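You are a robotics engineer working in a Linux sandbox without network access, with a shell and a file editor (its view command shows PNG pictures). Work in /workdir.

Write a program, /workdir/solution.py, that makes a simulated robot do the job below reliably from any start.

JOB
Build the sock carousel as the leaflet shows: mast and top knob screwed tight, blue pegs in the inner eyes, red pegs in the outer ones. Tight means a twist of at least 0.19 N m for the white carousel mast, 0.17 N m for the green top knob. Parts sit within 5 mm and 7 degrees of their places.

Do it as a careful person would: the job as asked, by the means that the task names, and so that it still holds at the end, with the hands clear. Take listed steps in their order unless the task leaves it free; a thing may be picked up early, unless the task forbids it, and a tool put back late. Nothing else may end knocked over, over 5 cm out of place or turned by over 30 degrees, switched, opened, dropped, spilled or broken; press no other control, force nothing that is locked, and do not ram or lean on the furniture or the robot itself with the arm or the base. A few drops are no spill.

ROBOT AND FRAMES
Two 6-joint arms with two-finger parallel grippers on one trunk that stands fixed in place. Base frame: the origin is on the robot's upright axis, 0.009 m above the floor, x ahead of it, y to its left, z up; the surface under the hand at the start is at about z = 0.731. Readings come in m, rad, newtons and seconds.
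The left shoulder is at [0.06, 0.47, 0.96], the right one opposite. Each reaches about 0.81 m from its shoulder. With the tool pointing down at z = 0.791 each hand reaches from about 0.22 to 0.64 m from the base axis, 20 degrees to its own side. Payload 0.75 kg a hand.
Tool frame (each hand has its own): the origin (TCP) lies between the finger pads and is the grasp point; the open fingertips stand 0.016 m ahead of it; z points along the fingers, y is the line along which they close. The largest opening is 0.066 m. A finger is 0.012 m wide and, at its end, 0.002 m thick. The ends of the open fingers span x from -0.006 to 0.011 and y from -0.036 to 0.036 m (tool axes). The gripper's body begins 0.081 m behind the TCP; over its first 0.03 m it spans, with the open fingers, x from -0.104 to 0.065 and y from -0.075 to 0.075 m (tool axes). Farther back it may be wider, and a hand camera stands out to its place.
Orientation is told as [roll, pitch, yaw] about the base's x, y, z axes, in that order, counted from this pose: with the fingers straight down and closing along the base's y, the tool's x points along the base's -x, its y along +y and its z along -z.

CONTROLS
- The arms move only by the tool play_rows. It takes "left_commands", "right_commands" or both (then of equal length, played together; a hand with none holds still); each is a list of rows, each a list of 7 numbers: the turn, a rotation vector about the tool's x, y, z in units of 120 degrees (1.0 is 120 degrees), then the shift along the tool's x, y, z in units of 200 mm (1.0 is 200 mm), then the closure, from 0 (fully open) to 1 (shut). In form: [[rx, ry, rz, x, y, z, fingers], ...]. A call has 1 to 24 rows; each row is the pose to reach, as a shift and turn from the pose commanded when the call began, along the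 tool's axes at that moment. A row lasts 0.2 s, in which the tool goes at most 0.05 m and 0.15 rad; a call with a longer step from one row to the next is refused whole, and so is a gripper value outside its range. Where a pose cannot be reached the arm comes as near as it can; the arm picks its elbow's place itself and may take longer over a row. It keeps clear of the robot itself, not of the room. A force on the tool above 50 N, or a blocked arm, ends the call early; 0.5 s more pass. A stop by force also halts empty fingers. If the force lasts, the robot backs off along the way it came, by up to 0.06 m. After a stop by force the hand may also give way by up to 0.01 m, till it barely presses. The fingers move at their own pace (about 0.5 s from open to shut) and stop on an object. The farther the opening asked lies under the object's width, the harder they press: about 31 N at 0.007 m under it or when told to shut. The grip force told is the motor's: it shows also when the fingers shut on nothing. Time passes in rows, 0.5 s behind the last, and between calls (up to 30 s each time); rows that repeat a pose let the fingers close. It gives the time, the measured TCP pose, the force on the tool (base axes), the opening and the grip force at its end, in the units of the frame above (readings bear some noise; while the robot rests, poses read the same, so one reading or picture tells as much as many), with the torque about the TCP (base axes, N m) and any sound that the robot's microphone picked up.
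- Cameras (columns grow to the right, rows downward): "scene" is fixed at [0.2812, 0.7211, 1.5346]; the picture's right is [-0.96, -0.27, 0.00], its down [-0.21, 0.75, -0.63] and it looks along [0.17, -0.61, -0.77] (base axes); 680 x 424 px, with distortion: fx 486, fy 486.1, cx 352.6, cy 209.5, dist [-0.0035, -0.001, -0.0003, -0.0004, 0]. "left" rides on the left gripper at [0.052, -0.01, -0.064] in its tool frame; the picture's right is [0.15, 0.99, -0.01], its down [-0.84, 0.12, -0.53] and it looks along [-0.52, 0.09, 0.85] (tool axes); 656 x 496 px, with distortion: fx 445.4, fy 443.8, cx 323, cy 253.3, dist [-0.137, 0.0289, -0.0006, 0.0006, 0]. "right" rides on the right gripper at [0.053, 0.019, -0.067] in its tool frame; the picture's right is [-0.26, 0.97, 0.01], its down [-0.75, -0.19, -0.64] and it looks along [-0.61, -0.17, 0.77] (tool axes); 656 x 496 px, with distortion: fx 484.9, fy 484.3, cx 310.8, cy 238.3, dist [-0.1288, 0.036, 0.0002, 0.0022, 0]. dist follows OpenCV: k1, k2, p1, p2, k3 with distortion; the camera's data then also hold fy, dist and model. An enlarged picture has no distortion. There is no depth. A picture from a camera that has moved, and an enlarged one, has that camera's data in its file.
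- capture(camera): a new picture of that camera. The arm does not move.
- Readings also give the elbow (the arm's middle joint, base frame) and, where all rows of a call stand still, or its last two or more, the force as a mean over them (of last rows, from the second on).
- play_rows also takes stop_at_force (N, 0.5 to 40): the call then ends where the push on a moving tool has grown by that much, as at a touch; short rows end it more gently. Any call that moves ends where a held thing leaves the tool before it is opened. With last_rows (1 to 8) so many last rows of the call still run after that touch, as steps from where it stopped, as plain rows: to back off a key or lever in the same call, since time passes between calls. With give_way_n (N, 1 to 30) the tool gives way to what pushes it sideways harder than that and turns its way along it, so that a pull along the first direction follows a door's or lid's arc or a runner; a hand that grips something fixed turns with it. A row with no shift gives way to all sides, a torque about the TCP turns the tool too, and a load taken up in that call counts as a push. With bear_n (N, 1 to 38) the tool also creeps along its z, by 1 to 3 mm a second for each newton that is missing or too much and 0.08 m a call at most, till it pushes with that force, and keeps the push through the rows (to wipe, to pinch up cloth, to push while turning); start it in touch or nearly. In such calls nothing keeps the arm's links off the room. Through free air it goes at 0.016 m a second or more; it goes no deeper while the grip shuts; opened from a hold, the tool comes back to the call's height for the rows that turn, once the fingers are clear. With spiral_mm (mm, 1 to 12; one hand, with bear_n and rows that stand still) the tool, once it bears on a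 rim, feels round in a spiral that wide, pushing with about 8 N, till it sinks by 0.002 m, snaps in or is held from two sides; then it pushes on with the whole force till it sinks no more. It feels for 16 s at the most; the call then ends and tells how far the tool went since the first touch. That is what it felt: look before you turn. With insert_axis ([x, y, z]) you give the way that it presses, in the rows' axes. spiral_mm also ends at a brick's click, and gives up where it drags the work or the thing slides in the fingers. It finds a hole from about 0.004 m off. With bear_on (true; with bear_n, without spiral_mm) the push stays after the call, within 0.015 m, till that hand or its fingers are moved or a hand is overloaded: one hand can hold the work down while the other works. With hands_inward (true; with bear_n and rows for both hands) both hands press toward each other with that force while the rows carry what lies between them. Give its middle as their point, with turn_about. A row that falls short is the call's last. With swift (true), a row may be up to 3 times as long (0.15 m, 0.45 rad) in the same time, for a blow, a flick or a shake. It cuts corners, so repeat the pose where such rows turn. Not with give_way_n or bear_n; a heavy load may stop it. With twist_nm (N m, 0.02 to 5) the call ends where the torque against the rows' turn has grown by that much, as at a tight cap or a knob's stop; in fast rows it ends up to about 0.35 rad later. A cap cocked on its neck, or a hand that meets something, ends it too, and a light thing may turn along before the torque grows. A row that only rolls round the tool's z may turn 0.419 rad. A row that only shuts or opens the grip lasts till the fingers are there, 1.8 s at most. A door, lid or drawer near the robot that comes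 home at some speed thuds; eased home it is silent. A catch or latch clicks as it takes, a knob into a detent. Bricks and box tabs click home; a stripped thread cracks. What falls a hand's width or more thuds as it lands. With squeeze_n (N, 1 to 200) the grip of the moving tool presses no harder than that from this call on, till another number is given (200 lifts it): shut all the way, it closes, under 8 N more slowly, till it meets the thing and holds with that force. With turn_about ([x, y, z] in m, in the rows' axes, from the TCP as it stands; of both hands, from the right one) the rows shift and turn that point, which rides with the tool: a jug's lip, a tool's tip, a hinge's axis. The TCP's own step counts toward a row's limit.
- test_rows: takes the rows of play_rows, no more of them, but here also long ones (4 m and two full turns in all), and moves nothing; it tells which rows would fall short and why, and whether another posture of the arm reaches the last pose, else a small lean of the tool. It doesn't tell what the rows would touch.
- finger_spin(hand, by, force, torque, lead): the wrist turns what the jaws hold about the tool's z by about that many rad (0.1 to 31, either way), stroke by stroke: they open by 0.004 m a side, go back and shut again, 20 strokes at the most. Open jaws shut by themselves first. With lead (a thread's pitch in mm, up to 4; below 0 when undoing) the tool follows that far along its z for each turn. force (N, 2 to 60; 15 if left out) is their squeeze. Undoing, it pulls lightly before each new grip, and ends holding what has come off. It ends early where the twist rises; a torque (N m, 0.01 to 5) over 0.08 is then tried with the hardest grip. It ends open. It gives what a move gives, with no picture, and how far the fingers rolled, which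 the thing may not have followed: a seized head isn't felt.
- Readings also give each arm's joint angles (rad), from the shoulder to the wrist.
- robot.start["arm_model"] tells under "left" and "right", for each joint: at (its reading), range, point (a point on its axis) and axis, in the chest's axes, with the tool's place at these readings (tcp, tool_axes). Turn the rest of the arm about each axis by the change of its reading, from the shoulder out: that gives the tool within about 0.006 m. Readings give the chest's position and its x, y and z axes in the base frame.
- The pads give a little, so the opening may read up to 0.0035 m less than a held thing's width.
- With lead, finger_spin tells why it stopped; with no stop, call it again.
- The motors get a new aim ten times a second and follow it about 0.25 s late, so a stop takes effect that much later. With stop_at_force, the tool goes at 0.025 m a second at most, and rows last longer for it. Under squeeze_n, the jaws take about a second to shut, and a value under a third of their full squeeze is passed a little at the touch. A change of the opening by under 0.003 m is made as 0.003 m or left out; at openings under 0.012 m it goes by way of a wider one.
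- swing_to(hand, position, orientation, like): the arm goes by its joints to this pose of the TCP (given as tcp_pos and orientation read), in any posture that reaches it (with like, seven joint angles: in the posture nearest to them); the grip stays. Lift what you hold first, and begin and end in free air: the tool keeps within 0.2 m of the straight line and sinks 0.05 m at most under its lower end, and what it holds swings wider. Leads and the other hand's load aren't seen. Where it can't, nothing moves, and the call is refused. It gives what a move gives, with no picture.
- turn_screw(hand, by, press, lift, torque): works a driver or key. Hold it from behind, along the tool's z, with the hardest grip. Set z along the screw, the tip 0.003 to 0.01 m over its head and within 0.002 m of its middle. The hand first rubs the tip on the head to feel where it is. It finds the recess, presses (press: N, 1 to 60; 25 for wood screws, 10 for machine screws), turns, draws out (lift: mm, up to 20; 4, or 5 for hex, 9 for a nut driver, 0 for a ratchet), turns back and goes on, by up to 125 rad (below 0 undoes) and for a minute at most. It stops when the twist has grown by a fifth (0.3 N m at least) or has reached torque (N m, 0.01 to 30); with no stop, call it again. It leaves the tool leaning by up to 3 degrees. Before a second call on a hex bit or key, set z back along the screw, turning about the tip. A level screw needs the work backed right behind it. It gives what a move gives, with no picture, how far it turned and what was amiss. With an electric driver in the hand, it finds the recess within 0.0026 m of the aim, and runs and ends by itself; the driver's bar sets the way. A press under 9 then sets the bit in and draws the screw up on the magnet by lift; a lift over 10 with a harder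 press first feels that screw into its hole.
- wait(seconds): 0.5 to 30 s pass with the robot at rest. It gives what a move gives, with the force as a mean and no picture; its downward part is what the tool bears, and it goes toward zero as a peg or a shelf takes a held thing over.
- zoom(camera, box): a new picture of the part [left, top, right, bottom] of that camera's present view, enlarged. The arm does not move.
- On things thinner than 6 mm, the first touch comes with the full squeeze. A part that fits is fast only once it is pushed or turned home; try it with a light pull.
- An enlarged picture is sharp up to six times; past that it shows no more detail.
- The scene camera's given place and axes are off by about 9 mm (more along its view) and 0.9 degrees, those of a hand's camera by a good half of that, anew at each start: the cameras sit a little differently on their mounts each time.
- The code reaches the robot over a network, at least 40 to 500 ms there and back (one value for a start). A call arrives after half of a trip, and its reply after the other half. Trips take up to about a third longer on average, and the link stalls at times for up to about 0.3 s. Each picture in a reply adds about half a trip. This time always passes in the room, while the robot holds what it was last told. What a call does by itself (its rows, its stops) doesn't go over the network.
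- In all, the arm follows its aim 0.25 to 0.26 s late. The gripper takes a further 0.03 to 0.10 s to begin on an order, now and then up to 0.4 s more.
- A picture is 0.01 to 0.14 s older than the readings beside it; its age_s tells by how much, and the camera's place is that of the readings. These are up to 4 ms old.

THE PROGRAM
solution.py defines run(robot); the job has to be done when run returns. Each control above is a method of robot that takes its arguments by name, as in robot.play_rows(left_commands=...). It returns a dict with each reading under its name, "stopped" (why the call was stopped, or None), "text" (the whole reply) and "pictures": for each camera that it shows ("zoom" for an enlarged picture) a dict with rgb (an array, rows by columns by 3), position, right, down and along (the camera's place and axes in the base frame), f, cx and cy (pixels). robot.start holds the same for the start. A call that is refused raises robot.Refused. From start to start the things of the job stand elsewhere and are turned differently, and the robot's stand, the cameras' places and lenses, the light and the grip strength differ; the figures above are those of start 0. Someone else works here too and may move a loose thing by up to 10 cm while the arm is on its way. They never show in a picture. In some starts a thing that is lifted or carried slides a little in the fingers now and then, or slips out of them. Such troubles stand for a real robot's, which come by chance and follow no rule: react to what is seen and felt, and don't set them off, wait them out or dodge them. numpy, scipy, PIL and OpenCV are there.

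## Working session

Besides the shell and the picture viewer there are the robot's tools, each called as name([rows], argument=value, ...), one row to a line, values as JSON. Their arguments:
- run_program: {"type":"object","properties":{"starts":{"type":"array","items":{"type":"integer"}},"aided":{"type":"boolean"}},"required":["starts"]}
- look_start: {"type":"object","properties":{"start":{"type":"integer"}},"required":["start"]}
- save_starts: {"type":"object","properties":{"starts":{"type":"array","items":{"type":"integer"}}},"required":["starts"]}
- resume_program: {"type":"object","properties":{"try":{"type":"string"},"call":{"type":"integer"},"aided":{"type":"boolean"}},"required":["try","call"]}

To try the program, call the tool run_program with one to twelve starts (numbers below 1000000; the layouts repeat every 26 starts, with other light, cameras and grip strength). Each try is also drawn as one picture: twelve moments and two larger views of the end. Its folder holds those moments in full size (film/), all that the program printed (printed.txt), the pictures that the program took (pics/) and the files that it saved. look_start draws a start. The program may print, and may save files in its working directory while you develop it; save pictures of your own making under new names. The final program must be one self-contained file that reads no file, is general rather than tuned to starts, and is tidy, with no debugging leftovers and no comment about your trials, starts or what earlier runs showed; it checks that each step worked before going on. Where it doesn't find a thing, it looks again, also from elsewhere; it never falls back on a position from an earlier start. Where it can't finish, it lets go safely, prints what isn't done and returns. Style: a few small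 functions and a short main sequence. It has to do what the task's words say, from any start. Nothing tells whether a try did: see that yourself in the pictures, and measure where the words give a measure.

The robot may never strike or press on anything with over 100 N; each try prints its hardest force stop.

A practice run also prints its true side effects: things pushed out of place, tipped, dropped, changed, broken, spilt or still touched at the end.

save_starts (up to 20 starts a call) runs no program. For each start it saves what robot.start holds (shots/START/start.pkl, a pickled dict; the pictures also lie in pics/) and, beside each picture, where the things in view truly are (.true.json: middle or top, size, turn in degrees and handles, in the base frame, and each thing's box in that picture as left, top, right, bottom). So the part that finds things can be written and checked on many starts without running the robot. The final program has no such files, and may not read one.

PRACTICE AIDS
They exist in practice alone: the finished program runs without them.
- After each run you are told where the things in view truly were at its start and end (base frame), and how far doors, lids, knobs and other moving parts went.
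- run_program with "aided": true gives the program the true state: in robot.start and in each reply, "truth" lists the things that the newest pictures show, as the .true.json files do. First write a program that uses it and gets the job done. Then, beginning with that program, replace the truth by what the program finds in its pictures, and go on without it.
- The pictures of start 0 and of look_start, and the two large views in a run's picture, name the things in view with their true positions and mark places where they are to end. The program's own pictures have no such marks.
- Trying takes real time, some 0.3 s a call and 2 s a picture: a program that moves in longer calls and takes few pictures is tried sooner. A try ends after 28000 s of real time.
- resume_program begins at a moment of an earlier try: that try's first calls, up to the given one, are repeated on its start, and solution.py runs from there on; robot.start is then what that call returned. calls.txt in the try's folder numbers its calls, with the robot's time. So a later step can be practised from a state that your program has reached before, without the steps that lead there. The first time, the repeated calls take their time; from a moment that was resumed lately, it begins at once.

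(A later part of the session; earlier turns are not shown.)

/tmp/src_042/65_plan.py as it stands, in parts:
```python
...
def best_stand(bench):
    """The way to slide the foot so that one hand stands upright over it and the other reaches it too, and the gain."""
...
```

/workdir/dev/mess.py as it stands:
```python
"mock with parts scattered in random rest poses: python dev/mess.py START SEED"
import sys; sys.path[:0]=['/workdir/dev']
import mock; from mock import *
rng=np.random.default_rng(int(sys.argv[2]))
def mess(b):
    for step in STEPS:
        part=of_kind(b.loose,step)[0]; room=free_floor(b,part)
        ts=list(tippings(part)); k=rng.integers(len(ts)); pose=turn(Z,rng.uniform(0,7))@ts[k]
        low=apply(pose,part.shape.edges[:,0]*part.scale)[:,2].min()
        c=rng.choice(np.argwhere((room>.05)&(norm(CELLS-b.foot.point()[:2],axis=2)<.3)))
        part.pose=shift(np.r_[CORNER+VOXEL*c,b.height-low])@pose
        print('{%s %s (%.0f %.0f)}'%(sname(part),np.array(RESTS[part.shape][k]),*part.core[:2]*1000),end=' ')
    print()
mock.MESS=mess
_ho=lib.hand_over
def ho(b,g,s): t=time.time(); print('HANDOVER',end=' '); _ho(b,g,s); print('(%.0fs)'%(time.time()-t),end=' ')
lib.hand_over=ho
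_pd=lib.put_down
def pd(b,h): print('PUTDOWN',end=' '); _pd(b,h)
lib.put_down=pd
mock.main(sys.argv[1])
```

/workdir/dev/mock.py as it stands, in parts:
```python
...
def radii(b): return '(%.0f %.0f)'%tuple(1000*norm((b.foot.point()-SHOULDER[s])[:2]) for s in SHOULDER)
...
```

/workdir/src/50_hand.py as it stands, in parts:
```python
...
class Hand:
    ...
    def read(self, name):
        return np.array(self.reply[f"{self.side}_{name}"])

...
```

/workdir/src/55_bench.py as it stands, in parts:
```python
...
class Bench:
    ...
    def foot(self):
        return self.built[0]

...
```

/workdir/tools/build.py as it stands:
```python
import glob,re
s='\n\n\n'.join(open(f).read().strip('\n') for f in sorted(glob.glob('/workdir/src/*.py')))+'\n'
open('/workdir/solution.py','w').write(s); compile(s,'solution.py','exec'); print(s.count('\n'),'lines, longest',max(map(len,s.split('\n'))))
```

```bash
cd /workdir; cat src/20_*.py src/30_*.py src/32_*.py src/35_*.py
```

```text
# ---------------------------------------------------------------- pictures

def ramp(value, low, high):
    return np.clip((value - low) / (high - low), 0, 1)


def chroma(rgb):
    return np.diff(np.log(rgb.astype(np.float32) + 8), axis=-1)


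def sample(image, pixels):
    """The image's values at a 2-D array of pixel positions."""
    return cv2.remap(image, pixels.astype(np.float32), None, cv2.INTER_LINEAR, borderMode=cv2.BORDER_REPLICATE)


class Picture:
    """A hand camera's picture, free of distortion, with the readings it was taken at."""

    def __init__(self, hand, data):
        self.hand, self.joints, self.gap = hand, hand.motor_joints(), hand.gap
        self.lens = np.array([[data["f"], 0, data["cx"]], [0, data.get("fy", data["f"]), data["cy"]], [0, 0, 1]])
        self.rgb = np.ascontiguousarray(data["rgb"])
        if np.any(data.get("dist", 0)):
            self.rgb = cv2.undistort(self.rgb, self.lens, np.array(data["dist"], float))
        self.size = np.array(self.rgb.shape[1::-1])
        self.place()

    def place(self):
        self.tool = forward(self.hand.side, self.joints + self.hand.offsets)
        self.camera = self.tool @ self.hand.mount
        self.covers = fingers(self.tool, self.gap - 1.5 * MM)

    def project(self, points):
        image = apply(inv(self.camera), points) @ self.lens.T
        return image[..., :2] / np.maximum(image[..., 2:], 1e-3)

    def shows(self, points, border=3):
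        pixels = self.project(points)
        return np.all((pixels > border) & (pixels < self.size - 1 - border), axis=-1)

    def remoteness(self, point):
        """The point's distance, and more if it is out of view or behind the fingers."""
        eye = self.camera[:3, 3]
        return norm(point - eye) + ~self.shows(point) + 0.3 * any(body.blocks(point[None], eye) for body in self.covers)

    def unhidden(self):
        """1 where the hand's own fingers are not in the way."""
        mask = np.ones(self.rgb.shape[:2], np.uint8)
        for body in self.covers:
            edges = body.to_world(body.shape.edges[:, 0])
            pixels = self.project(np.r_[edges, edges - 15 * MM * body.axis])
            cv2.fillConvexPoly(mask, cv2.convexHull(pixels[abs(pixels).max(1) < 3e4].astype(np.int32)), 0)
        return cv2.erode(mask, np.ones((9, 9))).astype(np.float32)

    def likeness(self, colour, rgb):
        """From 0 to 1: how much these pixel values look like that colour."""
        green, blue = np.moveaxis(chroma(rgb) - self.hand.colour_cast, -1, 0)
        if colour == "red":
            return ramp(0.4 * np.minimum(blue, 0) - green, 0.43, 0.7)
        if colour == "blue":
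            return ramp(blue, 0.1, 0.3) * ramp(green, -0.05, 0.1)
        if colour == "green":
            return ramp(green, 0.05, 0.25) * ramp(-blue, -0.08, 0.04)
        if colour == "white":
            return ramp(np.hypot(green, 0.6 * blue), 0.22, 0.12) * ramp(rgb[..., 1] * 1.0, 70, 130)
        return ramp(rgb.max(-1) * 1.0, 120, 80) * ramp(np.hypot(green, 0.6 * blue), 0.3, 0.18)


# ---------------------------------------------------------------- shapes

class Loft:
    """A solid, or a hole, through rounded rectangles stacked along z.

    A section is (z, corner radius, half length, half width, centre x, centre y) in mm.
    """

    def __init__(self, *sections, hole=False, coloured=True):
        self.sections = np.array([np.pad(s, (0, 6 - len(s))) for s in sections], float) * MM
        self.hole, self.coloured = hole, coloured
        z, radius, length, width, x, y = self.sections.T[:, :, None]
        steps = 2 if not radius.any() else 4 if length.any() else 17
        angle = (np.arange(4)[:, None] + np.linspace(0, 1, steps)).ravel() * np.pi / 2
        rings = np.stack([x + radius * np.cos(angle) + length * np.repeat([1, -1, -1, 1], steps),
                          y + radius * np.sin(angle) + width * np.repeat([1, 1, -1, -1], steps),
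                          z + 0 * angle], -1)
        self.rings = rings[:, norm(rings - np.roll(rings, 1, 1), axis=2).max(0) > 1e-9]

    def distance(self, points):
        """About the distance from the surface, below 0 inside."""
        heights, z = self.sections[:, 0], points[..., 2]
        radius, length, width, x, y = (np.interp(z, heights, c) if np.ptp(c) else c[0] for c in self.sections.T[1:])
        dx, dy = abs(points[..., 0] - x) - length, abs(points[..., 1] - y) - width
        side = np.hypot(np.maximum(dx, 0), np.maximum(dy, 0)) + np.minimum(np.maximum(dx, dy), 0) - radius
        return np.maximum(side, np.maximum(heights[0] - z, z - heights[-1]) - self.hole * MM)

    def edges(self):
        """Rows of (point, tangent, one face's normal, the other face's normal) along the mesh's edges."""
        rings, ahead = self.rings, np.roll(self.rings, -1, 1)
        normals = unit(np.cross(ahead[1:] - rings[:-1], rings[1:] - ahead[:-1])) * (-1 if self.hole else 1)
        cap = np.broadcast_to(Z, (1,) + rings.shape[1:])
        around = np.stack([rings, ahead - rings, np.r_[-cap, normals], np.r_[normals, cap]], 2)
        along = np.stack([rings[:-1], np.diff(rings, axis=0), np.roll(normals, 1, 1), normals], 2)
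        edges = np.r_[around.reshape(-1, 4, 3), along.reshape(-1, 4, 3)]
        counts = np.ceil(norm(edges[:, 1], axis=1) / (1.5 * MM) - 1e-3).astype(int)
        edges = np.repeat(edges, counts, axis=0)
        edges[:, 0] += edges[:, 1] * np.concatenate([(np.arange(n) + 0.5) / n for n in counts if n])[:, None]
        edges[:, 1] = unit(edges[:, 1])
        return edges


class Shape:
    """Solids less holes, at their nominal size."""

    def __init__(self, *lofts):
        self.lofts = lofts
        edges = [loft.edges() for loft in lofts]
        owner = np.repeat(np.arange(len(lofts)), [len(e) for e in edges])
        edges = np.vstack(edges)
        outward = 0.2 * MM * unit(edges[:, 2] + edges[:, 3])
        exposed = (self.distance(edges[:, 0] + outward) > 0) & (self.distance(edges[:, 0] - outward) < 0)
        self.edges = edges[exposed]
        self.coloured = np.array([loft.coloured for loft in lofts])[owner[exposed]]
        self.low, self.high = self.edges[:, 0].min(0), self.edges[:, 0].max(0)
        points = random.uniform(self.low - 9 * MM, self.high + 9 * MM, (6000, 3))
        depth = self.distance(points)
        coloured = np.min([loft.distance(points) for loft in lofts if loft.coloured], 0) < 0
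        self.inside = points[(depth < -MM) & coloured][:100]
        self.around = points[(depth > 3 * MM) & (depth < 8 * MM)][:100]
        self.core = self.inside.mean(0)

    def distance(self, points):
        distance = np.min([loft.distance(points) for loft in self.lofts if not loft.hole], 0)
        return np.max([distance] + [-loft.distance(points) for loft in self.lofts if loft.hole], 0)

    def blocks(self, starts, steps):
        """Which of the segments from starts to starts + steps pass through the shape."""
        bounds = (np.array([self.low, self.high])[:, None] - starts) / (steps + 1e-12)
        enter, leave = np.maximum(bounds.min(0).max(1), 0), np.minimum(bounds.max(0).min(1), 1)
        blocked = enter < leave
        if blocked.any():
            shares = np.linspace(enter[blocked], leave[blocked], 48, axis=1)[..., None]
            blocked[blocked] = (self.distance(starts[blocked, None] + shares * steps[blocked, None]) < -0.12 * MM).any(1)
        return blocked


class Body:
    """A shape of some colour and scale at a pose in the base frame."""

    def __init__(self, shape, colour, pose, scale=1.0):
        self.shape, self.colour, self.pose, self.scale = shape, colour, pose, scale
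        self.share = 0.0

    def point(self, x=0.0, y=0.0, z=0.0):
        return self.to_world(np.array([x, y, z]) * MM)

    def to_world(self, points):
        return apply(self.pose, points * self.scale)

    def to_local(self, points):
        return apply(inv(self.pose), points) / self.scale

    def place(self, poses):
        """Poses given on the shape, in the base frame."""
        return self.pose @ frame(poses[..., :3, :3], poses[..., :3, 3] * self.scale)

    def at(self, pose):
        return Body(self.shape, self.colour, pose, self.scale)

    @property
    def core(self):
        return self.to_world(self.shape.core)

    @property
    def upright(self):
        return self.axis[2] > 0.95

    @property
    def axis(self):
        return self.pose[:3, 2]

    @property
    def yaw(self):
        return heading(self.pose[:3, 0])

    def distance(self, points):
        return self.shape.distance(self.to_local(points)) * self.scale

    def overlaps(self, other):
        return np.mean(other.distance(self.to_world(self.shape.inside)) < 0) > 0.15

    def blocks(self, starts, ends):
        starts = self.to_local(starts)
        return self.shape.blocks(starts, self.to_local(ends) - starts)


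def displace(bodies, motion):
    for body in bodies:
        body.pose = motion @ body.pose


def prism(bottom, top, *section, **kind):
    return Loft((bottom, *section), (top, *section), **kind)


SOCKET, INNER_EYE, OUTER_EYE = 19.6, 55.4, 108.4
FOOT = Shape(Loft((0, 75), (10, 75), (16, 67.9), (26.1, 16), (32, 16)),
             Loft((32, 4), (43, 4), (44, 3), coloured=False))
MAST = Shape(Loft((0, 12.2), (0.4, 12.6), (131, 12.6), (131, 17), (135, 17)),
             Loft((135, 6), (179, 6), (181, 4), (191, 4), (192, 3), coloured=False))
COLLAR = Shape(Loft((0, 15.4), (0.6, 16), (8.4, 16), (9, 15.4)),
               Loft((0, 7.6), (1.2, 6.4), (7.8, 6.4), (9, 7.6), hole=True))
HUB = Shape(Loft(*[(z, r, 27.1, 27.1) for z, r in ((0, 0), (0.6, 1.3), (1.9, 1.9), (26.1, 1.9), (27.4, 1.3), (28, 0))]),
            prism(0, 28, 6.4, hole=True),
            *[prism(4, 28, 0, 6.25, 6.25, *(SOCKET * way[:2]), hole=True) for way in (X, Y, -X, -Y)])
ARM = Shape(Loft((-3, 0, 4.6, 4.6), (0, 0, 6, 6), (22, 0, 6, 6)),
            prism(22, 31, 0, 52, 5.95, 46.05),
            *[prism(22, 31, 13.5, 0, 0, x) for x in (INNER_EYE, OUTER_EYE)],
            *[Loft((22, 9.05, 0, 0, x), (29.7, 9.05, 0, 0, x), (31, 10.4, 0, 0, x), hole=True)
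              for x in (INNER_EYE, OUTER_EYE)])
KNOB = Shape(Loft((0, 27), (2.4, 27), (3, 26.4), (3, 14.7), (19.6, 14.5), (22.7, 12)))
PEG = Shape(Loft((0, 0, 4.1, 2.9), (8, 0, 4.1, 4.7), (25.7, 0, 4.1, 4.7), (49, 0, 4.1, 6.95)),
            Loft((49, 6.5), (51, 8.45), (60.1, 8.45), (60.1, 11.8), (69, 11.8), (71, 9.8)))
TRAY = [prism(-4, 1, 10, 140, 94.5), *[prism(0, 11, 0, 150, 3, 0, y) for y in (-104.5, 104.5)],
        *[prism(0, 11, 0, 3, 104.5, x) for x in (-150, 150)]]
RIM = prism(7, 8, 10, 140, 94.5).edges()[:, 0]
HOLDERS = np.array(list(itertools.product((-100, -10), (-72, -24, 24, 72), [66])))
PEG_TRAY = Shape(*TRAY, prism(0, 34, 16, 0, 0, 100, -60), *[prism(54, z, 13, 0, 0, x, y) for x, y, z in HOLDERS],
                 *[prism(0, 54, 0, 2, 7, x + 11, y) for x, y, _ in HOLDERS])
ARM_TRAY = Shape(*TRAY, *[prism(0, 20, r, 11 - r, 0, x, y) for x in (-120, -70, -20, 30) for r, y in ((11, 60), (2, -22))])
LEAFLET = Shape(prism(-12, 12, 0, 260, 200))
TRUNK = Shape(prism(0, 850, 0, 160, 700), *[prism(0, 990, 70, 0, 0, 60, y) for y in (-470, 470)])
FINGERTIPS = np.array([3.5, 0, 16]) * MM


def finger(sign, gap=0.0):
    return Loft((-45, 0, 22.5, 11.1, -2, sign * (gap / 2 + 17.6)), (16, 0, 4.95, 0.75, 3.55, sign * (gap / 2 + 0.6)))


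FINGERS = {sign: Shape(finger(sign)) for sign in (1, -1)}


def fingers(tool, gap):
    return [Body(shape, "black", tool @ shift(sign * gap / 2 * Y)) for sign, shape in FINGERS.items()]


# ---------------------------------------------------------------- fitting shapes to pictures

Match = namedtuple("Match", "share count")


def outline(body, picture, covers):
    """The body's edges that the picture can show: their numbers, and which of them border on another colour."""
    eye, edges = picture.camera[:3, 3], body.shape.edges
    facing = np.einsum("nj,nkj->nk", body.to_local(eye) - edges[:, 0], edges[:, 2:]) > 0
    contour = facing[:, 0] != facing[:, 1]
    crease = facing.all(1) & (np.sum(edges[:, 2] * edges[:, 3], 1) < 0.82)
    chosen = np.flatnonzero(contour | crease)
    chosen = chosen[picture.shows(body.to_world(edges[chosen, 0]))]
    begin, end = picture.project(body.to_world(edges[chosen, 0] + np.multiply.outer([0, 1.3 * MM], edges[chosen, 1])))
    lengths = np.minimum(norm(end - begin, axis=1), 3)
    chosen = chosen[np.unique(lengths.cumsum() // max(2.5, lengths.sum() / 700), return_index=True)[1]]
    for cover in covers:
        chosen = chosen[~cover.blocks(body.to_world(edges[chosen, 0]), eye)]
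    beside = body.to_world(edges[chosen, 0] + 0.7 * MM * unit(edges[chosen, 2] + edges[chosen, 3]))
    free = ~np.any([cover.blocks(6 * beside - 5 * eye, eye) for cover in {body, *covers} if cover.colour == body.colour], 0)
    return chosen, contour[chosen] & free & body.shape.coloured[chosen]


def find_edges(body, picture, chosen, border, reach):
    """Seeks each edge in the picture. Gives points, normals, offsets along them and strengths from 0 to 1."""
    edges = body.shape.edges[chosen]
    points, (tangents, outward) = body.to_world(edges[:, 0]), [edges[:, 1], edges[:, 2] + edges[:, 3]] @ body.pose[:3, :3].T
    sight = points - picture.camera[:3, 3]
    normals = unit(np.cross(tangents, sight))
    normals *= np.sign(np.sum(normals * outward, 1, keepdims=True) + 1e-9)
    pixel = norm(sight, axis=1) / picture.lens[0, 0]
    step = np.maximum(0.7 * pixel, reach / 10)[:, None]
    offsets = np.arange(-24, 25) * step
    line = points[:, None] + offsets[..., None] * normals[:, None]
    rgb = np.mean([sample(picture.rgb, picture.project(line + (k * pixel[:, None] * tangents)[:, None]))
                   for k in (-1.5, 0, 1.5)], 0)
    slope = norm(ndimage.gaussian_filter1d(rgb, 1.0, axis=1, order=1), axis=2)
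    slope /= np.sqrt(rgb.mean((1, 2))[:, None] + 20)
    alike = picture.likeness(body.colour, rgb)
    leaves = np.roll(alike, 3, 1) * (1 - 0.75 * np.roll(alike, -3, 1))
    strength = slope / (slope + 0.4) * np.where(border[:, None], 0.1 + 0.9 * leaves, 0.5)
    strength *= (slope >= np.roll(slope, 1, 1)) & (slope > np.roll(slope, -1, 1))
    near = np.exp(-0.5 * (offsets / np.maximum(reach, 1.5 * pixel[:, None])) ** 2)
    rows, best = np.arange(len(points)), 3 + (strength ** 2 * near)[:, 3:-3].argmax(1)
    before, peak, after = (slope[rows, best + k] for k in (-1, 0, 1))
    between = np.clip((after - before) / (2 * np.maximum(2 * peak - before - after, 1e-6)), -0.5, 0.5)
    return points, normals, offsets[rows, best] + between * step[:, 0], strength[rows, best], pixel


def fit(bodies, pictures, others=(), reach=3 * MM, slack=(0.1, 0.1, 0.1, 0.01, 0.01, 0.01, 0), pivot=None):
    """Moves the bodies as one until their edges lie on those in the pictures.

    slack tells how far the first may be off at the pivot: in turn about its axes, along the base's axes, and in scale.
    Returns the share of edges found, of which the border counts most, and a count of those found less those missed.
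    """
    lead, total, slack = bodies[0], np.zeros(7), np.array(slack) + 1e-7
    centre = lead.shape.core if pivot is None else lead.to_local(pivot)
    covers = [*bodies, *(other for other in others if other not in bodies)]
    for stage, reach in enumerate(np.geomspace(reach, 0.25 * MM, 8)):
        if stage % 3 == 0:
            seen = [(body, p, *outline(body, p, covers + p.covers)) for body in bodies for p in pictures]
            seen = [view for view in seen if len(view[2])]
            if sum(len(view[2]) for view in seen) < 20:
                return Match(0.0, 0.0)
        points, normals, offsets, strength, pixel = map(np.concatenate, zip(*[find_edges(*view, reach) for view in seen]))
        pivot = lead.to_world(centre)
        effect = np.c_[np.cross(points - pivot, normals) @ lead.pose[:3, :3], normals, np.sum((points - pivot) * normals, 1)]
        noise, move = np.maximum(0.6 * reach, 0.8 * pixel), np.zeros(7)
        for _ in range(5):
            weight = (strength / noise / (1 + ((offsets - effect @ move) / noise) ** 2 / 2)) ** 2 / (1 + len(points) / 60)
            move = np.linalg.solve(effect.T * weight @ effect + np.diag(slack ** -2),
                                   effect.T @ (weight * offsets) - total / slack ** 2)
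        total += move
        lead.scale *= 1 + move[6]
        displace(bodies, frame(rot(lead.pose[:3, :3] @ move[:3]), pivot + move[3:6]) @ shift(-lead.to_world(centre)))
    on_edge = (abs(offsets - effect @ move) < np.maximum(0.4 * MM, 1.2 * pixel)) & (strength > 0.18)
    on_border = on_edge[np.concatenate([view[3] for view in seen])]
    return Match((on_border.sum() + 30 * on_edge.mean()) / (len(on_border) + 30), np.sum(on_edge - 0.35))


def best_fit(bodies, pictures, others, slack, pivot):
    """Fits from several beginnings, turned about the pivot, until the bodies fit well; returns the best share."""
    lead, begin, trials = bodies[0], bodies[0].pose, []
    for reach, spread in [(1.2, 0), (4, 0), (12, 0)] + [(5, 1)] * 7:
        error = spread * random.normal(0, slack)
        motion = about(pivot, frame(rot(begin[:3, :3] @ error[:3]), 0.5 * error[3:6]))
        displace(bodies, motion @ begin @ inv(lead.pose))
        match = fit(bodies, pictures, others, reach * MM, slack, apply(motion, pivot))
        moved = norm(lead.core - lead.at(begin).core) + 0.03 * angle_between(lead.axis, begin[:3, 2])
        trials.append((match.count * (1 - 0.05 * spread) - 1.5 * moved / MM, match.share, lead.pose))
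        _, share, pose = max(trials, key=lambda trial: trial[0])
        if share > 0.75 and len(trials) > 1:
            break
    displace(bodies, pose @ inv(lead.pose))
    return share


def stands_out(body, picture, cover):
    """From 0 to 1: how well the body's area in the picture agrees with a patch of one colour."""
    pixels = np.transpose(combinations(*np.linspace(0, picture.size - 1, 40).T, [1]))
    ends = apply(picture.camera, 0.5 * pixels @ inv(picture.lens).T)
    area, *hidden = (other.blocks(ends, picture.camera[:3, 3]) for other in (body, cover, *picture.covers))
    free = ~np.any(hidden, 0)
    colours, area = chroma(sample(cv2.blur(picture.rgb, (5, 5)), pixels[None, :, :2]))[0, free], area[free]
    if not area.any():
        return 0.0
    patch = norm(colours - np.median(colours[area], 0), axis=1) < 0.2
    return np.cov(patch, area)[0, 1] / (patch.std() * area.std() + 0.02)
```

```bash
cd /workdir; cat src/40_*.py src/45_*.py
```

```text
# ---------------------------------------------------------------- self-calibration

SURVEY = np.array([[-0.3, -0.4, 2.0, 0.0, 1.7, -1.3], [0.3, -0.1, 1.6, -0.1, 1.6, -1.5],
                   [1.1, -0.2, 2.0, -0.8, 0.7, -2.1], [0.9, 0.0, 1.8, -0.8, 1.8, -1.1],
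                   [0.8, 0.4, 1.0, 0.0, 1.8, -1.0], [0.4, -0.3, 1.9, -0.1, 1.9, 0.1],
                   [0.9, -0.3, 1.9, 0.0, 1.5, 0.4], [0.5, 0.2, 1.3, 0.1, 2.0, 0.8],
                   [1.0, 0.7, 0.6, 0.1, 1.4, 1.4], [0.7, -0.2, 2.0, 0.7, 1.2, 0.6],
                   [0.3, -0.5, 2.3, 0.8, 0.6, 2.1], [-0.2, 0.2, 1.4, 0.7, 1.6, 2.2]])


def fingertips_in_camera(pictures):
    """Where one hand's open fingers end, from the mean of its pictures, in which only they are sharp."""
    mean = copy.copy(pictures[0])
    mean.rgb, mean.covers = np.mean([picture.rgb for picture in pictures], 0).astype(np.uint8), []
    jaws = Body(Shape(finger(1, mean.gap / MM), finger(-1, mean.gap / MM)), "black", mean.tool)
    fit([jaws], [mean], reach=8 * MM, slack=(0, 0, 0, 0.01, 0.01, 0.01, 0))
    found = fit([jaws], [mean], slack=(0.005, 0.005, 0.005, 0.01, 0.01, 0.01, 0)).share
    return apply(inv(mean.camera), jaws.to_world(FINGERTIPS)), 0.4 * MM if found > 0.75 else 1.0


def features(picture):
    hsv = cv2.cvtColor(cv2.GaussianBlur(picture.rgb, (0, 0), 2), cv2.COLOR_RGB2HSV)
    dark = ((hsv[..., 2] < 110) & (hsv[..., 1] < 70) | (hsv[..., 2] < 40)).astype(np.uint8)
    dark = cv2.dilate(cv2.morphologyEx(dark, cv2.MORPH_OPEN, np.ones((15, 15))), np.ones((21, 21)))
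    sift = cv2.SIFT_create(1500, contrastThreshold=0.015, enable_precise_upscale=True)
    keys, words = sift.detectAndCompute(cv2.cvtColor(picture.rgb, cv2.COLOR_RGB2GRAY), 1 - dark)
    return np.array([key.pt for key in keys]), np.sqrt(words / words.sum(1, keepdims=True))


def feature_tracks(pictures):
    """Spots seen in three pictures or more: each sighting's picture, spot and direction in the camera."""
    pixels, words = zip(*map(features, pictures))
    flat = [(spots - p.lens[:2, 2]) / p.lens.diagonal()[:2] for p, spots in zip(pictures, pixels)]
    first = np.cumsum([0] + [len(spots) for spots in flat])
    links = []
    for i, j in itertools.combinations(range(len(pictures)), 2):
        apart = 1 - words[i] @ words[j].T
        best, two = apart.argmin(1), np.partition(apart, 1, axis=1)
        a = np.flatnonzero((two[:, 0] < 0.6 * two[:, 1]) & (apart.argmin(0)[best] == np.arange(len(best))))
        if len(a) >= 16:
            agree = cv2.findEssentialMat(flat[i][a], flat[j][best[a]], np.eye(3), cv2.RANSAC, 0.999, 0.002)[1]
            if agree is not None and agree.sum() >= 14:
                links.append(np.c_[a + first[i], best[a] + first[j]][agree.ravel() > 0])
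    links = np.vstack(links)
    graph = sparse.coo_matrix((np.ones(len(links)), links.T), (first[-1], first[-1]))
    spot = connected_components(graph, directed=False)[1]
    keep = np.bincount(spot)[spot] >= 3
    shot = np.repeat(np.arange(len(pictures)), np.diff(first))
    directions = unit(np.c_[np.vstack(flat), np.ones(first[-1])])
    return shot[keep], np.unique(spot[keep], return_inverse=True)[1], directions[keep]


def triangulate(pictures, tracks, weights):
    """The spots' places, and the angle by which each sighting misses its spot."""
    shot, spot, directions = tracks
    cameras = np.array([picture.camera for picture in pictures])[shot]
    rays, origins = np.einsum("nij,nj->ni", cameras[:, :3, :3], directions), cameras[:, :3, 3]
    across = np.eye(3) - rays[:, :, None] * rays[:, None, :]
    total = sparse.csr_matrix((weights ** 2, (spot, np.arange(len(spot)))))
    places = np.linalg.solve((total @ across.reshape(-1, 9)).reshape(-1, 3, 3) + 1e-12 * np.eye(3),
                             (total @ np.einsum("nij,nj->ni", across, origins))[..., None])[..., 0]
    return places, unit(places[spot] - origins) - rays


def calibrate(hands, pictures):
    """Finds the joint offsets and camera mounts that make all pictures agree; returns the spots seen."""
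    tracks = feature_tracks(pictures)
    tips = [fingertips_in_camera([p for p in pictures if p.hand is hand]) for hand in hands]
    spread = np.array([0.018, 0.006, 0.006, 0.04, 0.02, 0.04, 0.006, 0.006, 0.006, 0.004, 0.004, 0.008])

    def misses(errors):
        for hand, error in zip(hands, errors.reshape(-1, 12) * spread):
            hand.offsets, hand.mount = error[:6], hand.told_mount @ frame(rot(error[6:9]), error[9:])
        for picture in pictures:
            picture.place()
        return triangulate(pictures, tracks, weights)[1]

    def residuals(errors):
        sightings = (misses(errors) * weights[:, None]).ravel() / tolerance
        ends = [(apply(hand.mount, tip) - FINGERTIPS) / doubt for hand, (tip, doubt) in zip(hands, tips)]
        return np.concatenate([sightings, errors, *ends])

    best, weights = np.zeros(12 * len(hands)), np.ones(len(tracks[0]))
    for tolerance in (0.05, 0.02, 0.01, 0.005, 0.002, 0.001, 0.001):
        for _ in range(3):
            weights = 1 / (1 + (norm(misses(best), axis=1) / (2 * tolerance)) ** 2)
        best = least_squares(residuals, best, max_nfev=3).x
    miss = norm(misses(best), axis=1)
    if np.median(miss) > 0.002:
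        raise Failed("the hand cameras' pictures do not agree")
    return triangulate(pictures, tracks, weights)[0][np.bincount(tracks[1], miss < 0.0015) >= 3]


# ---------------------------------------------------------------- finding things on the table

VOXEL = 3 * MM
CORNER, GRID = np.array([0.12, -0.72]), (210, 480)
CELLS = CORNER + VOXEL * np.moveaxis(np.indices(GRID), 0, -1)
RESTS = {FOOT: [Z], MAST: [Z, (1, 0, 0.03), (1, 0, 0.25), (1, 0, -0.2)], COLLAR: [Z, X, X + Z],
         HUB: [Z, -Z, X, (0.5, 0, 1), (0.5, 0, -1)], KNOB: [Z, -Z, (0.8, 0, -0.59), (0.5, 0, 1)],
         ARM: [Z, (-0.15, 0, 1), (0.2, 0, 1), -Z, (0, 1, 0.33), (0, -1, 0.33), (0.25, 0, -1), (-0.25, 0, -1)],
         PEG: [Z, -Z, (1, 0, 0.14), (1, 0, -0.25), (1, 0, 0.6)]}


def grid_to_picture(picture, height):
    cell = np.array([[0, VOXEL, CORNER[0]], [VOXEL, 0, CORNER[1]], [0, 0, height], [0, 0, 1]])
    return picture.lens @ (inv(picture.camera) @ cell)[:3]


def top_view(picture, image, height):
    """The image as it falls on the level grid at that height."""
    return cv2.warpPerspective(image.astype(np.float32, copy=False), grid_to_picture(picture, height), GRID[::-1],
                               flags=cv2.INTER_LINEAR | cv2.WARP_INVERSE_MAP)


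def look_up(grid, cells):
    return grid.ravel()[np.ravel_multi_index(np.moveaxis(cells, -1, 0), grid.shape, mode="clip")]


def cells_of(places):
    return np.rint(places / VOXEL).astype(int)


def colour_votes(pictures, colour, heights, table, sheets):
    """For each voxel, the share of the pictures that show the colour there, with the table and no sheet behind it."""
    masks, floor = [], np.c_[CELLS[table], np.full(table.sum(), heights[0])]
    for p in pictures:
        alike, behind = p.likeness(colour, p.rgb), np.float32(table)
        for sheet in sheets:
            behind[table] *= ~sheet.blocks(floor, p.camera[:3, 3])
        votes = alike * cv2.warpPerspective(behind, grid_to_picture(p, heights[0]), p.size)
        masks.append(np.float32(np.dstack([votes, votes + 1 - alike]) * p.unhidden()[..., None]))
    sums = (sum(top_view(p, mask, height) for p, mask in zip(pictures, masks)) for height in heights)
    return np.dstack([total[..., 0] / np.maximum(total[..., 1], 3) for total in sums])


def tippings(model):
    """The ways in which a part may lie, with its core at the origin."""
    for up in unit(np.array(RESTS[model.shape], float)):
        yield turn(unit(np.cross(up, Z) + 1e-6 * X), angle_between(up, Z)) @ shift(-model.shape.core * model.scale)


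def templates(model):
    """The poses in which a part is sought, each with the number of places to try it at."""
    for tipped in tippings(model):
        if abs(tipped[2, 2]) > 0.999 and model.shape not in (HUB, ARM):
            yield tipped, 2500
        else:
            yield from ((pose, 250) for pose in turn(Z, np.arange(0, 360, 7.5) * DEG) @ tipped)


def guesses(model, pictures, heights, table, known):
    """Yields, spot by spot, the poses in which the model fills the voxels of its colour, the best ones first."""
    sheets = [body for body in known if body.shape is LEAFLET and body.colour == model.colour]
    votes, origin = colour_votes(pictures, model.colour, heights, table, sheets), np.r_[CORNER, heights[0]]

    def clear(body):
        cells = np.argwhere(votes > 0.2)
        votes[tuple(cells[body.distance(origin + cells * VOXEL) < 4 * MM].T)] = 0.2

    def score(cells):
        return look_up(votes, cells).mean(-1) @ [1, -0.7]

    for body in known:
        clear(body)
    places = random.permutation(np.argwhere(ndimage.binary_dilation(votes > 0.6) & table[..., None]))[:30000]
    trials = []
    for pose, count in templates(model):
        probes = cells_of(model.at(pose).to_world(np.array([model.shape.inside, model.shape.around])))
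        lowest = model.at(pose).to_world(model.shape.edges[:, 0])[:, 2].min()
        odds = 0.05 * (pose[2, 2] > 0.95) - 0.15 * ramp(places[:, 2] * VOXEL + lowest, 9 * MM, 30 * MM)
        odds -= places[:, 2] * VOXEL + lowest < -3 * MM
        best = np.argsort(-score(places[:, None, None] + probes[:, :12]) - odds)[:count]
        values = score(places[best, None, None] + probes) + odds[best]
        trials += [(value, place, pose, probes) for value, place in zip(values, places[best]) if value > 0.15]
    trials.sort(key=lambda trial: -trial[0])
    for value, place, _, probes in trials:
        if score(place + probes) > 0.82 * value:
            poses = [shift(origin + at * VOXEL) @ pose for other, at, pose, _ in trials
                     if other > value - 0.25 and norm(at - place) < 5]
            yield poses
            clear(model.at(poses[0]))


def distinct(model, poses):
    """The model in the first few of these poses that are turned clearly apart."""
    axes, bodies = [0, 2] if model.shape is ARM else [2], []
    for pose in poses:
        if len(bodies) < 6 and all(norm((pose - body.pose)[:3, axes]) > 0.7 for body in bodies):
            bodies.append(model.at(pose))
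    return bodies


def find(model, count, pictures, heights, table, known):
    """Up to so many things like the model."""
    found = []
    for poses in itertools.islice(guesses(model, pictures, heights, table, known), count + 5):
        bodies = distinct(model, poses)
        near = sorted(pictures, key=lambda picture: picture.remoteness(bodies[0].core))
        shares, counts = np.array([fit([body], near[:8], known + found, 5 * MM) for body in bodies]).T
        best = np.argmax(shares + 0.2 * counts / max(counts.max(), 100) + [0.03 * body.upright for body in bodies])
        bodies[best].share, rivals = shares[best], list(filter(bodies[best].overlaps, found))
        is_known = any(bodies[best].overlaps(body) for body in known if body.shape is model.shape)
        if not is_known and shares[best] > max([0.3] + [body.share + 0.1 for body in rivals]):
            found = [body for body in found if body not in rivals] + [bodies[best]]
        if sum(body.share > 0.5 for body in found) == count:
            break
    return sorted(found, key=lambda body: -body.share)[:count]


def plan_view(pictures, height):
    """The logarithm of the table's colours as seen from straight above."""
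    views = np.array([top_view(p, np.dstack([np.log(cv2.blur(p.rgb, (3, 3)) + 8.0), p.unhidden()]), height) for p in pictures])
    return np.ma.median(np.ma.array(views, mask=np.repeat(views[..., 3:] < 0.99, 4, -1)), 0).filled(0)[..., :3]


def find_table(view, foot):
    """For each cell, how far it lies within the top that the foot stands on."""
    warmth = cv2.blur(view[..., 0] - view[..., 2], (3, 3))
    around = abs(norm(CELLS - foot.point()[:2], axis=2) - 0.09 * foot.scale) < 5 * MM
    labels = ndimage.label(ndimage.binary_opening(warmth > 0.55 * np.median(warmth[around]), iterations=3))[0]
    top = ndimage.binary_fill_holes(labels == 1 + np.bincount(labels[around], minlength=2)[1:].argmax())
    top = ndimage.minimum_filter(ndimage.maximum_filter(top, 25), 25)
    return VOXEL * (ndimage.distance_transform_edt(top) - ndimage.distance_transform_edt(~top))


def find_tray(view, region, shape, foot):
    """The tray whose rim lies best on the edges and bright lines in that region."""
    edges = np.minimum(norm([ndimage.gaussian_gradient_magnitude(view[..., k], 0.7) for k in range(3)], axis=0), 0.15)
    lines = ndimage.gaussian_filter(edges, 1) - 0.25 * np.clip(ndimage.gaussian_laplace(view.mean(2), 0.8), -0.04, 0.04)
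    turns, scores = turn(Z, np.arange(-45, 46, 0.5) * DEG), []
    for rim in apply(turns, TRAY[0].rings[0] * foot.scale):
        corners = np.int32(16 * (rim[:, 1::-1] / VOXEL + 70))
        kernel = cv2.polylines(np.zeros((141, 141), np.uint8), [corners], True, 255, 1, cv2.LINE_AA, 4)
        scores.append(cv2.filter2D(lines * region, -1, kernel / kernel.sum(), borderType=cv2.BORDER_CONSTANT))
    k, i, j = np.unravel_index(np.argmax(scores), np.shape(scores))
    return Body(shape, "brown", shift(np.r_[CELLS[i, j], foot.point()[2]]) @ turns[k], foot.scale)


def find_leaflet(spots):
    """The slanted sheet behind the work, as a slab through the spots of its print."""
    spots = spots[np.all((spots > [0.45, -0.5, 0.74]) & (spots < [0.95, 0.5, 1.05]), axis=1)]
    if len(spots) < 8:
        return []
    a, b, c = spots[np.random.default_rng(0).integers(len(spots), size=(3, 300))]
    normals = unit(np.cross(b - a, c - a) + 1e-9)
    on_plane = abs(normals @ spots.T - np.sum(normals * a, 1, keepdims=True)) < 3 * MM
    spots = spots[on_plane[on_plane.sum(1).argmax()]]
    normal = np.linalg.svd(spots - spots.mean(0))[2][2]
    level = unit(np.cross(Z, normal))
    axes = np.c_[level, np.cross(normal, level), normal]
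    middle = axes @ ((spots @ axes).min(0) + (spots @ axes).max(0)) / 2
    return [Body(LEAFLET, "white", frame(axes, middle))]


def white_balance(hand, pictures, leaflet):
    paper = leaflet.to_world(np.stack(np.meshgrid(*[np.linspace(-0.08, 0.08, 12)] * 2, [0]), -1)[:, :, 0])
    rgb = np.vstack([sample(p.rgb, p.project(paper))[p.shows(paper)] for p in pictures if p.hand is hand])
    rgb = rgb[(rgb.min(1) > 130) & (rgb.max(1) < 250)]
    if len(rgb) > 40:
        hand.colour_cast = np.clip(np.median(chroma(rgb), 0), -0.2, 0.2)
```

```bash
cd /workdir; OMP_NUM_THREADS=1 timeout 560 python dev/mess.py 5 1 > /tmp/m2.txt 2>&1; cat /tmp/m1.txt; echo; cat /tmp/m2.txt
```

```text
12 (727 605) [look 5] (607 500) m:R90/1.8 c:L25/2.9 h:R10/0.6 a:L31/2.6 a:L-12/3.2 SPIN45 a:L31/2.8 a:L-25/3.5 k:L25/0.7 b:R10/0.2 b:R18/0.5 b:R10/0.5 b:R25/0.5 r:R10/0.2 r:R31/0.7 r:R37/0.8 SPIN135 r:R10/0.2 The carousel is built.
| sim 1713 calls 764 pics 254 cpu 50

5 (614 587) {MAST [1.   0.   0.03] (318 72)} {COLLAR [0. 0. 1.] (279 -45)} {HUB [-0. -0. -1.] (525 102)} {ARM [0.2 0.  1. ] (540 -99)} {KNOB [ 0.8   0.   -0.59] (438 111)} {PEG [1.  0.  0.6] (561 9)} {PEG [1.  0.  0.6] (285 132)} 
[look 5] (607 543) m:L90/2.3 c:R10/0.5 [look 5] h:L160/16.2 HANDOVER h:R25/2.4 (4s) a:L31/2.4 a:L-25/3.1 SPIN-45 a:R30/8.6 SPIN90 a:L-25/3.2 [look 5] SPIN45 k:L-75/4.5 Setback (green knob): a pose is out of reach
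Setback (green knob): a pose is out of reach
Setback (green knob): a pose is out of reach
Setback (green knob): a pose is out of reach
Setback (green knob): a pose is out of reach
Setback (green knob): a pose is out of reach
Setback (green knob): a pose is out of reach
Giving up: a pose is out of reach. Not done: green knob, blue pegs, red pegs, the last check of tightness.
| sim 975 calls 415 pics 144 cpu 47
```

```bash
cd /workdir; cat dev/mess.py; cat > /tmp/t1.py <<'E'
import sys,traceback; sys.path[:0]=['/workdir/dev']
import mock,lib
_adv=lib.advance
def adv(b,s):
    try: return _adv(b,s)
    except lib.Failed:
        traceback.print_exc(); print(mock.radii(b), b.foot.scale, b.height, lib.best_stand(b)); sys.exit()
lib.advance=adv
sys.argv=['mess.py','5','1']
exec(open('/workdir/dev/mess.py').read())
E
OMP_NUM_THREADS=1 python /tmp/t1.py 2>&1 | tail -32
```

```text
"mock with parts scattered in random rest poses: python dev/mess.py START SEED"
import sys; sys.path[:0]=['/workdir/dev']
import mock; from mock import *
rng=np.random.default_rng(int(sys.argv[2]))
def mess(b):
    for step in STEPS:
        part=of_kind(b.loose,step)[0]; room=free_floor(b,part)
        ts=list(tippings(part)); k=rng.integers(len(ts)); pose=turn(Z,rng.uniform(0,7))@ts[k]
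        low=apply(pose,part.shape.edges[:,0]*part.scale)[:,2].min()
        c=rng.choice(np.argwhere((room>.05)&(norm(CELLS-b.foot.point()[:2],axis=2)<.3)))
        part.pose=shift(np.r_[CORNER+VOXEL*c,b.height-low])@pose
        print('{%s %s (%.0f %.0f)}'%(sname(part),np.array(RESTS[part.shape][k]),*part.core[:2]*1000),end=' ')
    print()
mock.MESS=mess
_ho=lib.hand_over
def ho(b,g,s): t=time.time(); print('HANDOVER',end=' '); _ho(b,g,s); print('(%.0fs)'%(time.time()-t),end=' ')
lib.hand_over=ho
_pd=lib.put_down
def pd(b,h): print('PUTDOWN',end=' '); _pd(b,h)
lib.put_down=pd
mock.main(sys.argv[1])
5 (614 587) {MAST [1.   0.   0.03] (318 72)} {COLLAR [0. 0. 1.] (279 -45)} {HUB [-0. -0. -1.] (525 102)} {ARM [0.2 0.  1. ] (540 -99)} {KNOB [ 0.8   0.   -0.59] (438 111)} {PEG [1.  0.  0.6] (561 9)} {PEG [1.  0.  0.6] (285 132)} 
[look 5] (607 543) m:L90/2.3 c:R10/0.5 [look 5] h:L160/16.2 HANDOVER h:R25/2.4 (4s) a:L31/2.4 a:L-25/3.1 SPIN-45 a:R30/8.6 SPIN90 a:L-25/3.2 [look 5] SPIN45 k:L-75/4.5 Traceback (most recent call last):
  File "/tmp/t1.py", line 5, in adv
    try: return _adv(b,s)
                ~~~~^^^^^
  File "/workdir/src/90_main.py", line 30, in advance
    screw_home(bench, part, seat)
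    ~~~~~~~~~~^^^^^^^^^^^^^^^^^^^
  File "/workdir/src/70_act.py", line 285, in screw_home
    approach(bench, Move(0, hand, part, screw_pose(hand, part, -STROKE / 2), SCREW_GRIPS[part.shape][1] * part.scale))
    ~~~~~~~~^^^^^^^^^^^^^^^^^^^^^^^^^^^^^^^^^^^^^^^^^^^^^^^^^^^^^^^^^^^^^^^^^^^^^^^^^^^^^^^^^^^^^^^^^^^^^^^^^^^^^^^^^^
  File "/workdir/src/70_act.py", line 16, in approach
    hand.slide(goal @ shift(-back * Z))
    ~~~~~~~~~~^^^^^^^^^^^^^^^^^^^^^^^^^
  File "/workdir/src/50_hand.py", line 108, in slide
    raise Failed("a pose is out of reach")
lib.Failed: a pose is out of reach
(607 543) 1.0507138856415348 0.7448102676405197 (array([-0.08,  0.02,  0.  ]), np.float64(1.7602980966576705))
```

```bash
cd /workdir; python tools/build.py; cp solution.py /tmp/solution_v4.py; diff /tmp/solution_v3.py solution.py; df -h /workdir | tail -1
```

```text
1881 lines, longest 145
1028c1028,1031
<     """How awkward each series of tool poses is; infinite where it is out of reach or in collision."""
---
>     """How awkward each series of tool poses is; infinite where it is out of reach or in collision.
> 
>     The balls and the trays' shapes are a little too large, so after setbacks a slight overlap is a last resort.
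>     """
1038c1041,1042
<         costs[able] = np.where(room.min(-1) > -0.5 * MM, strain + crowding, np.inf)
---
>         overlap = np.maximum(-room.min(-1) / MM - 0.5, 0)
>         costs[able] = np.where(overlap <= min(bench.setbacks, 4), strain + crowding + 6 * overlap, np.inf)
1799a1804,1805
>     if not of_kind(bench.loose, step):
>         raise Failed("a part is not to be found")
/dev/vda        252G   17G   65G  21% /
```

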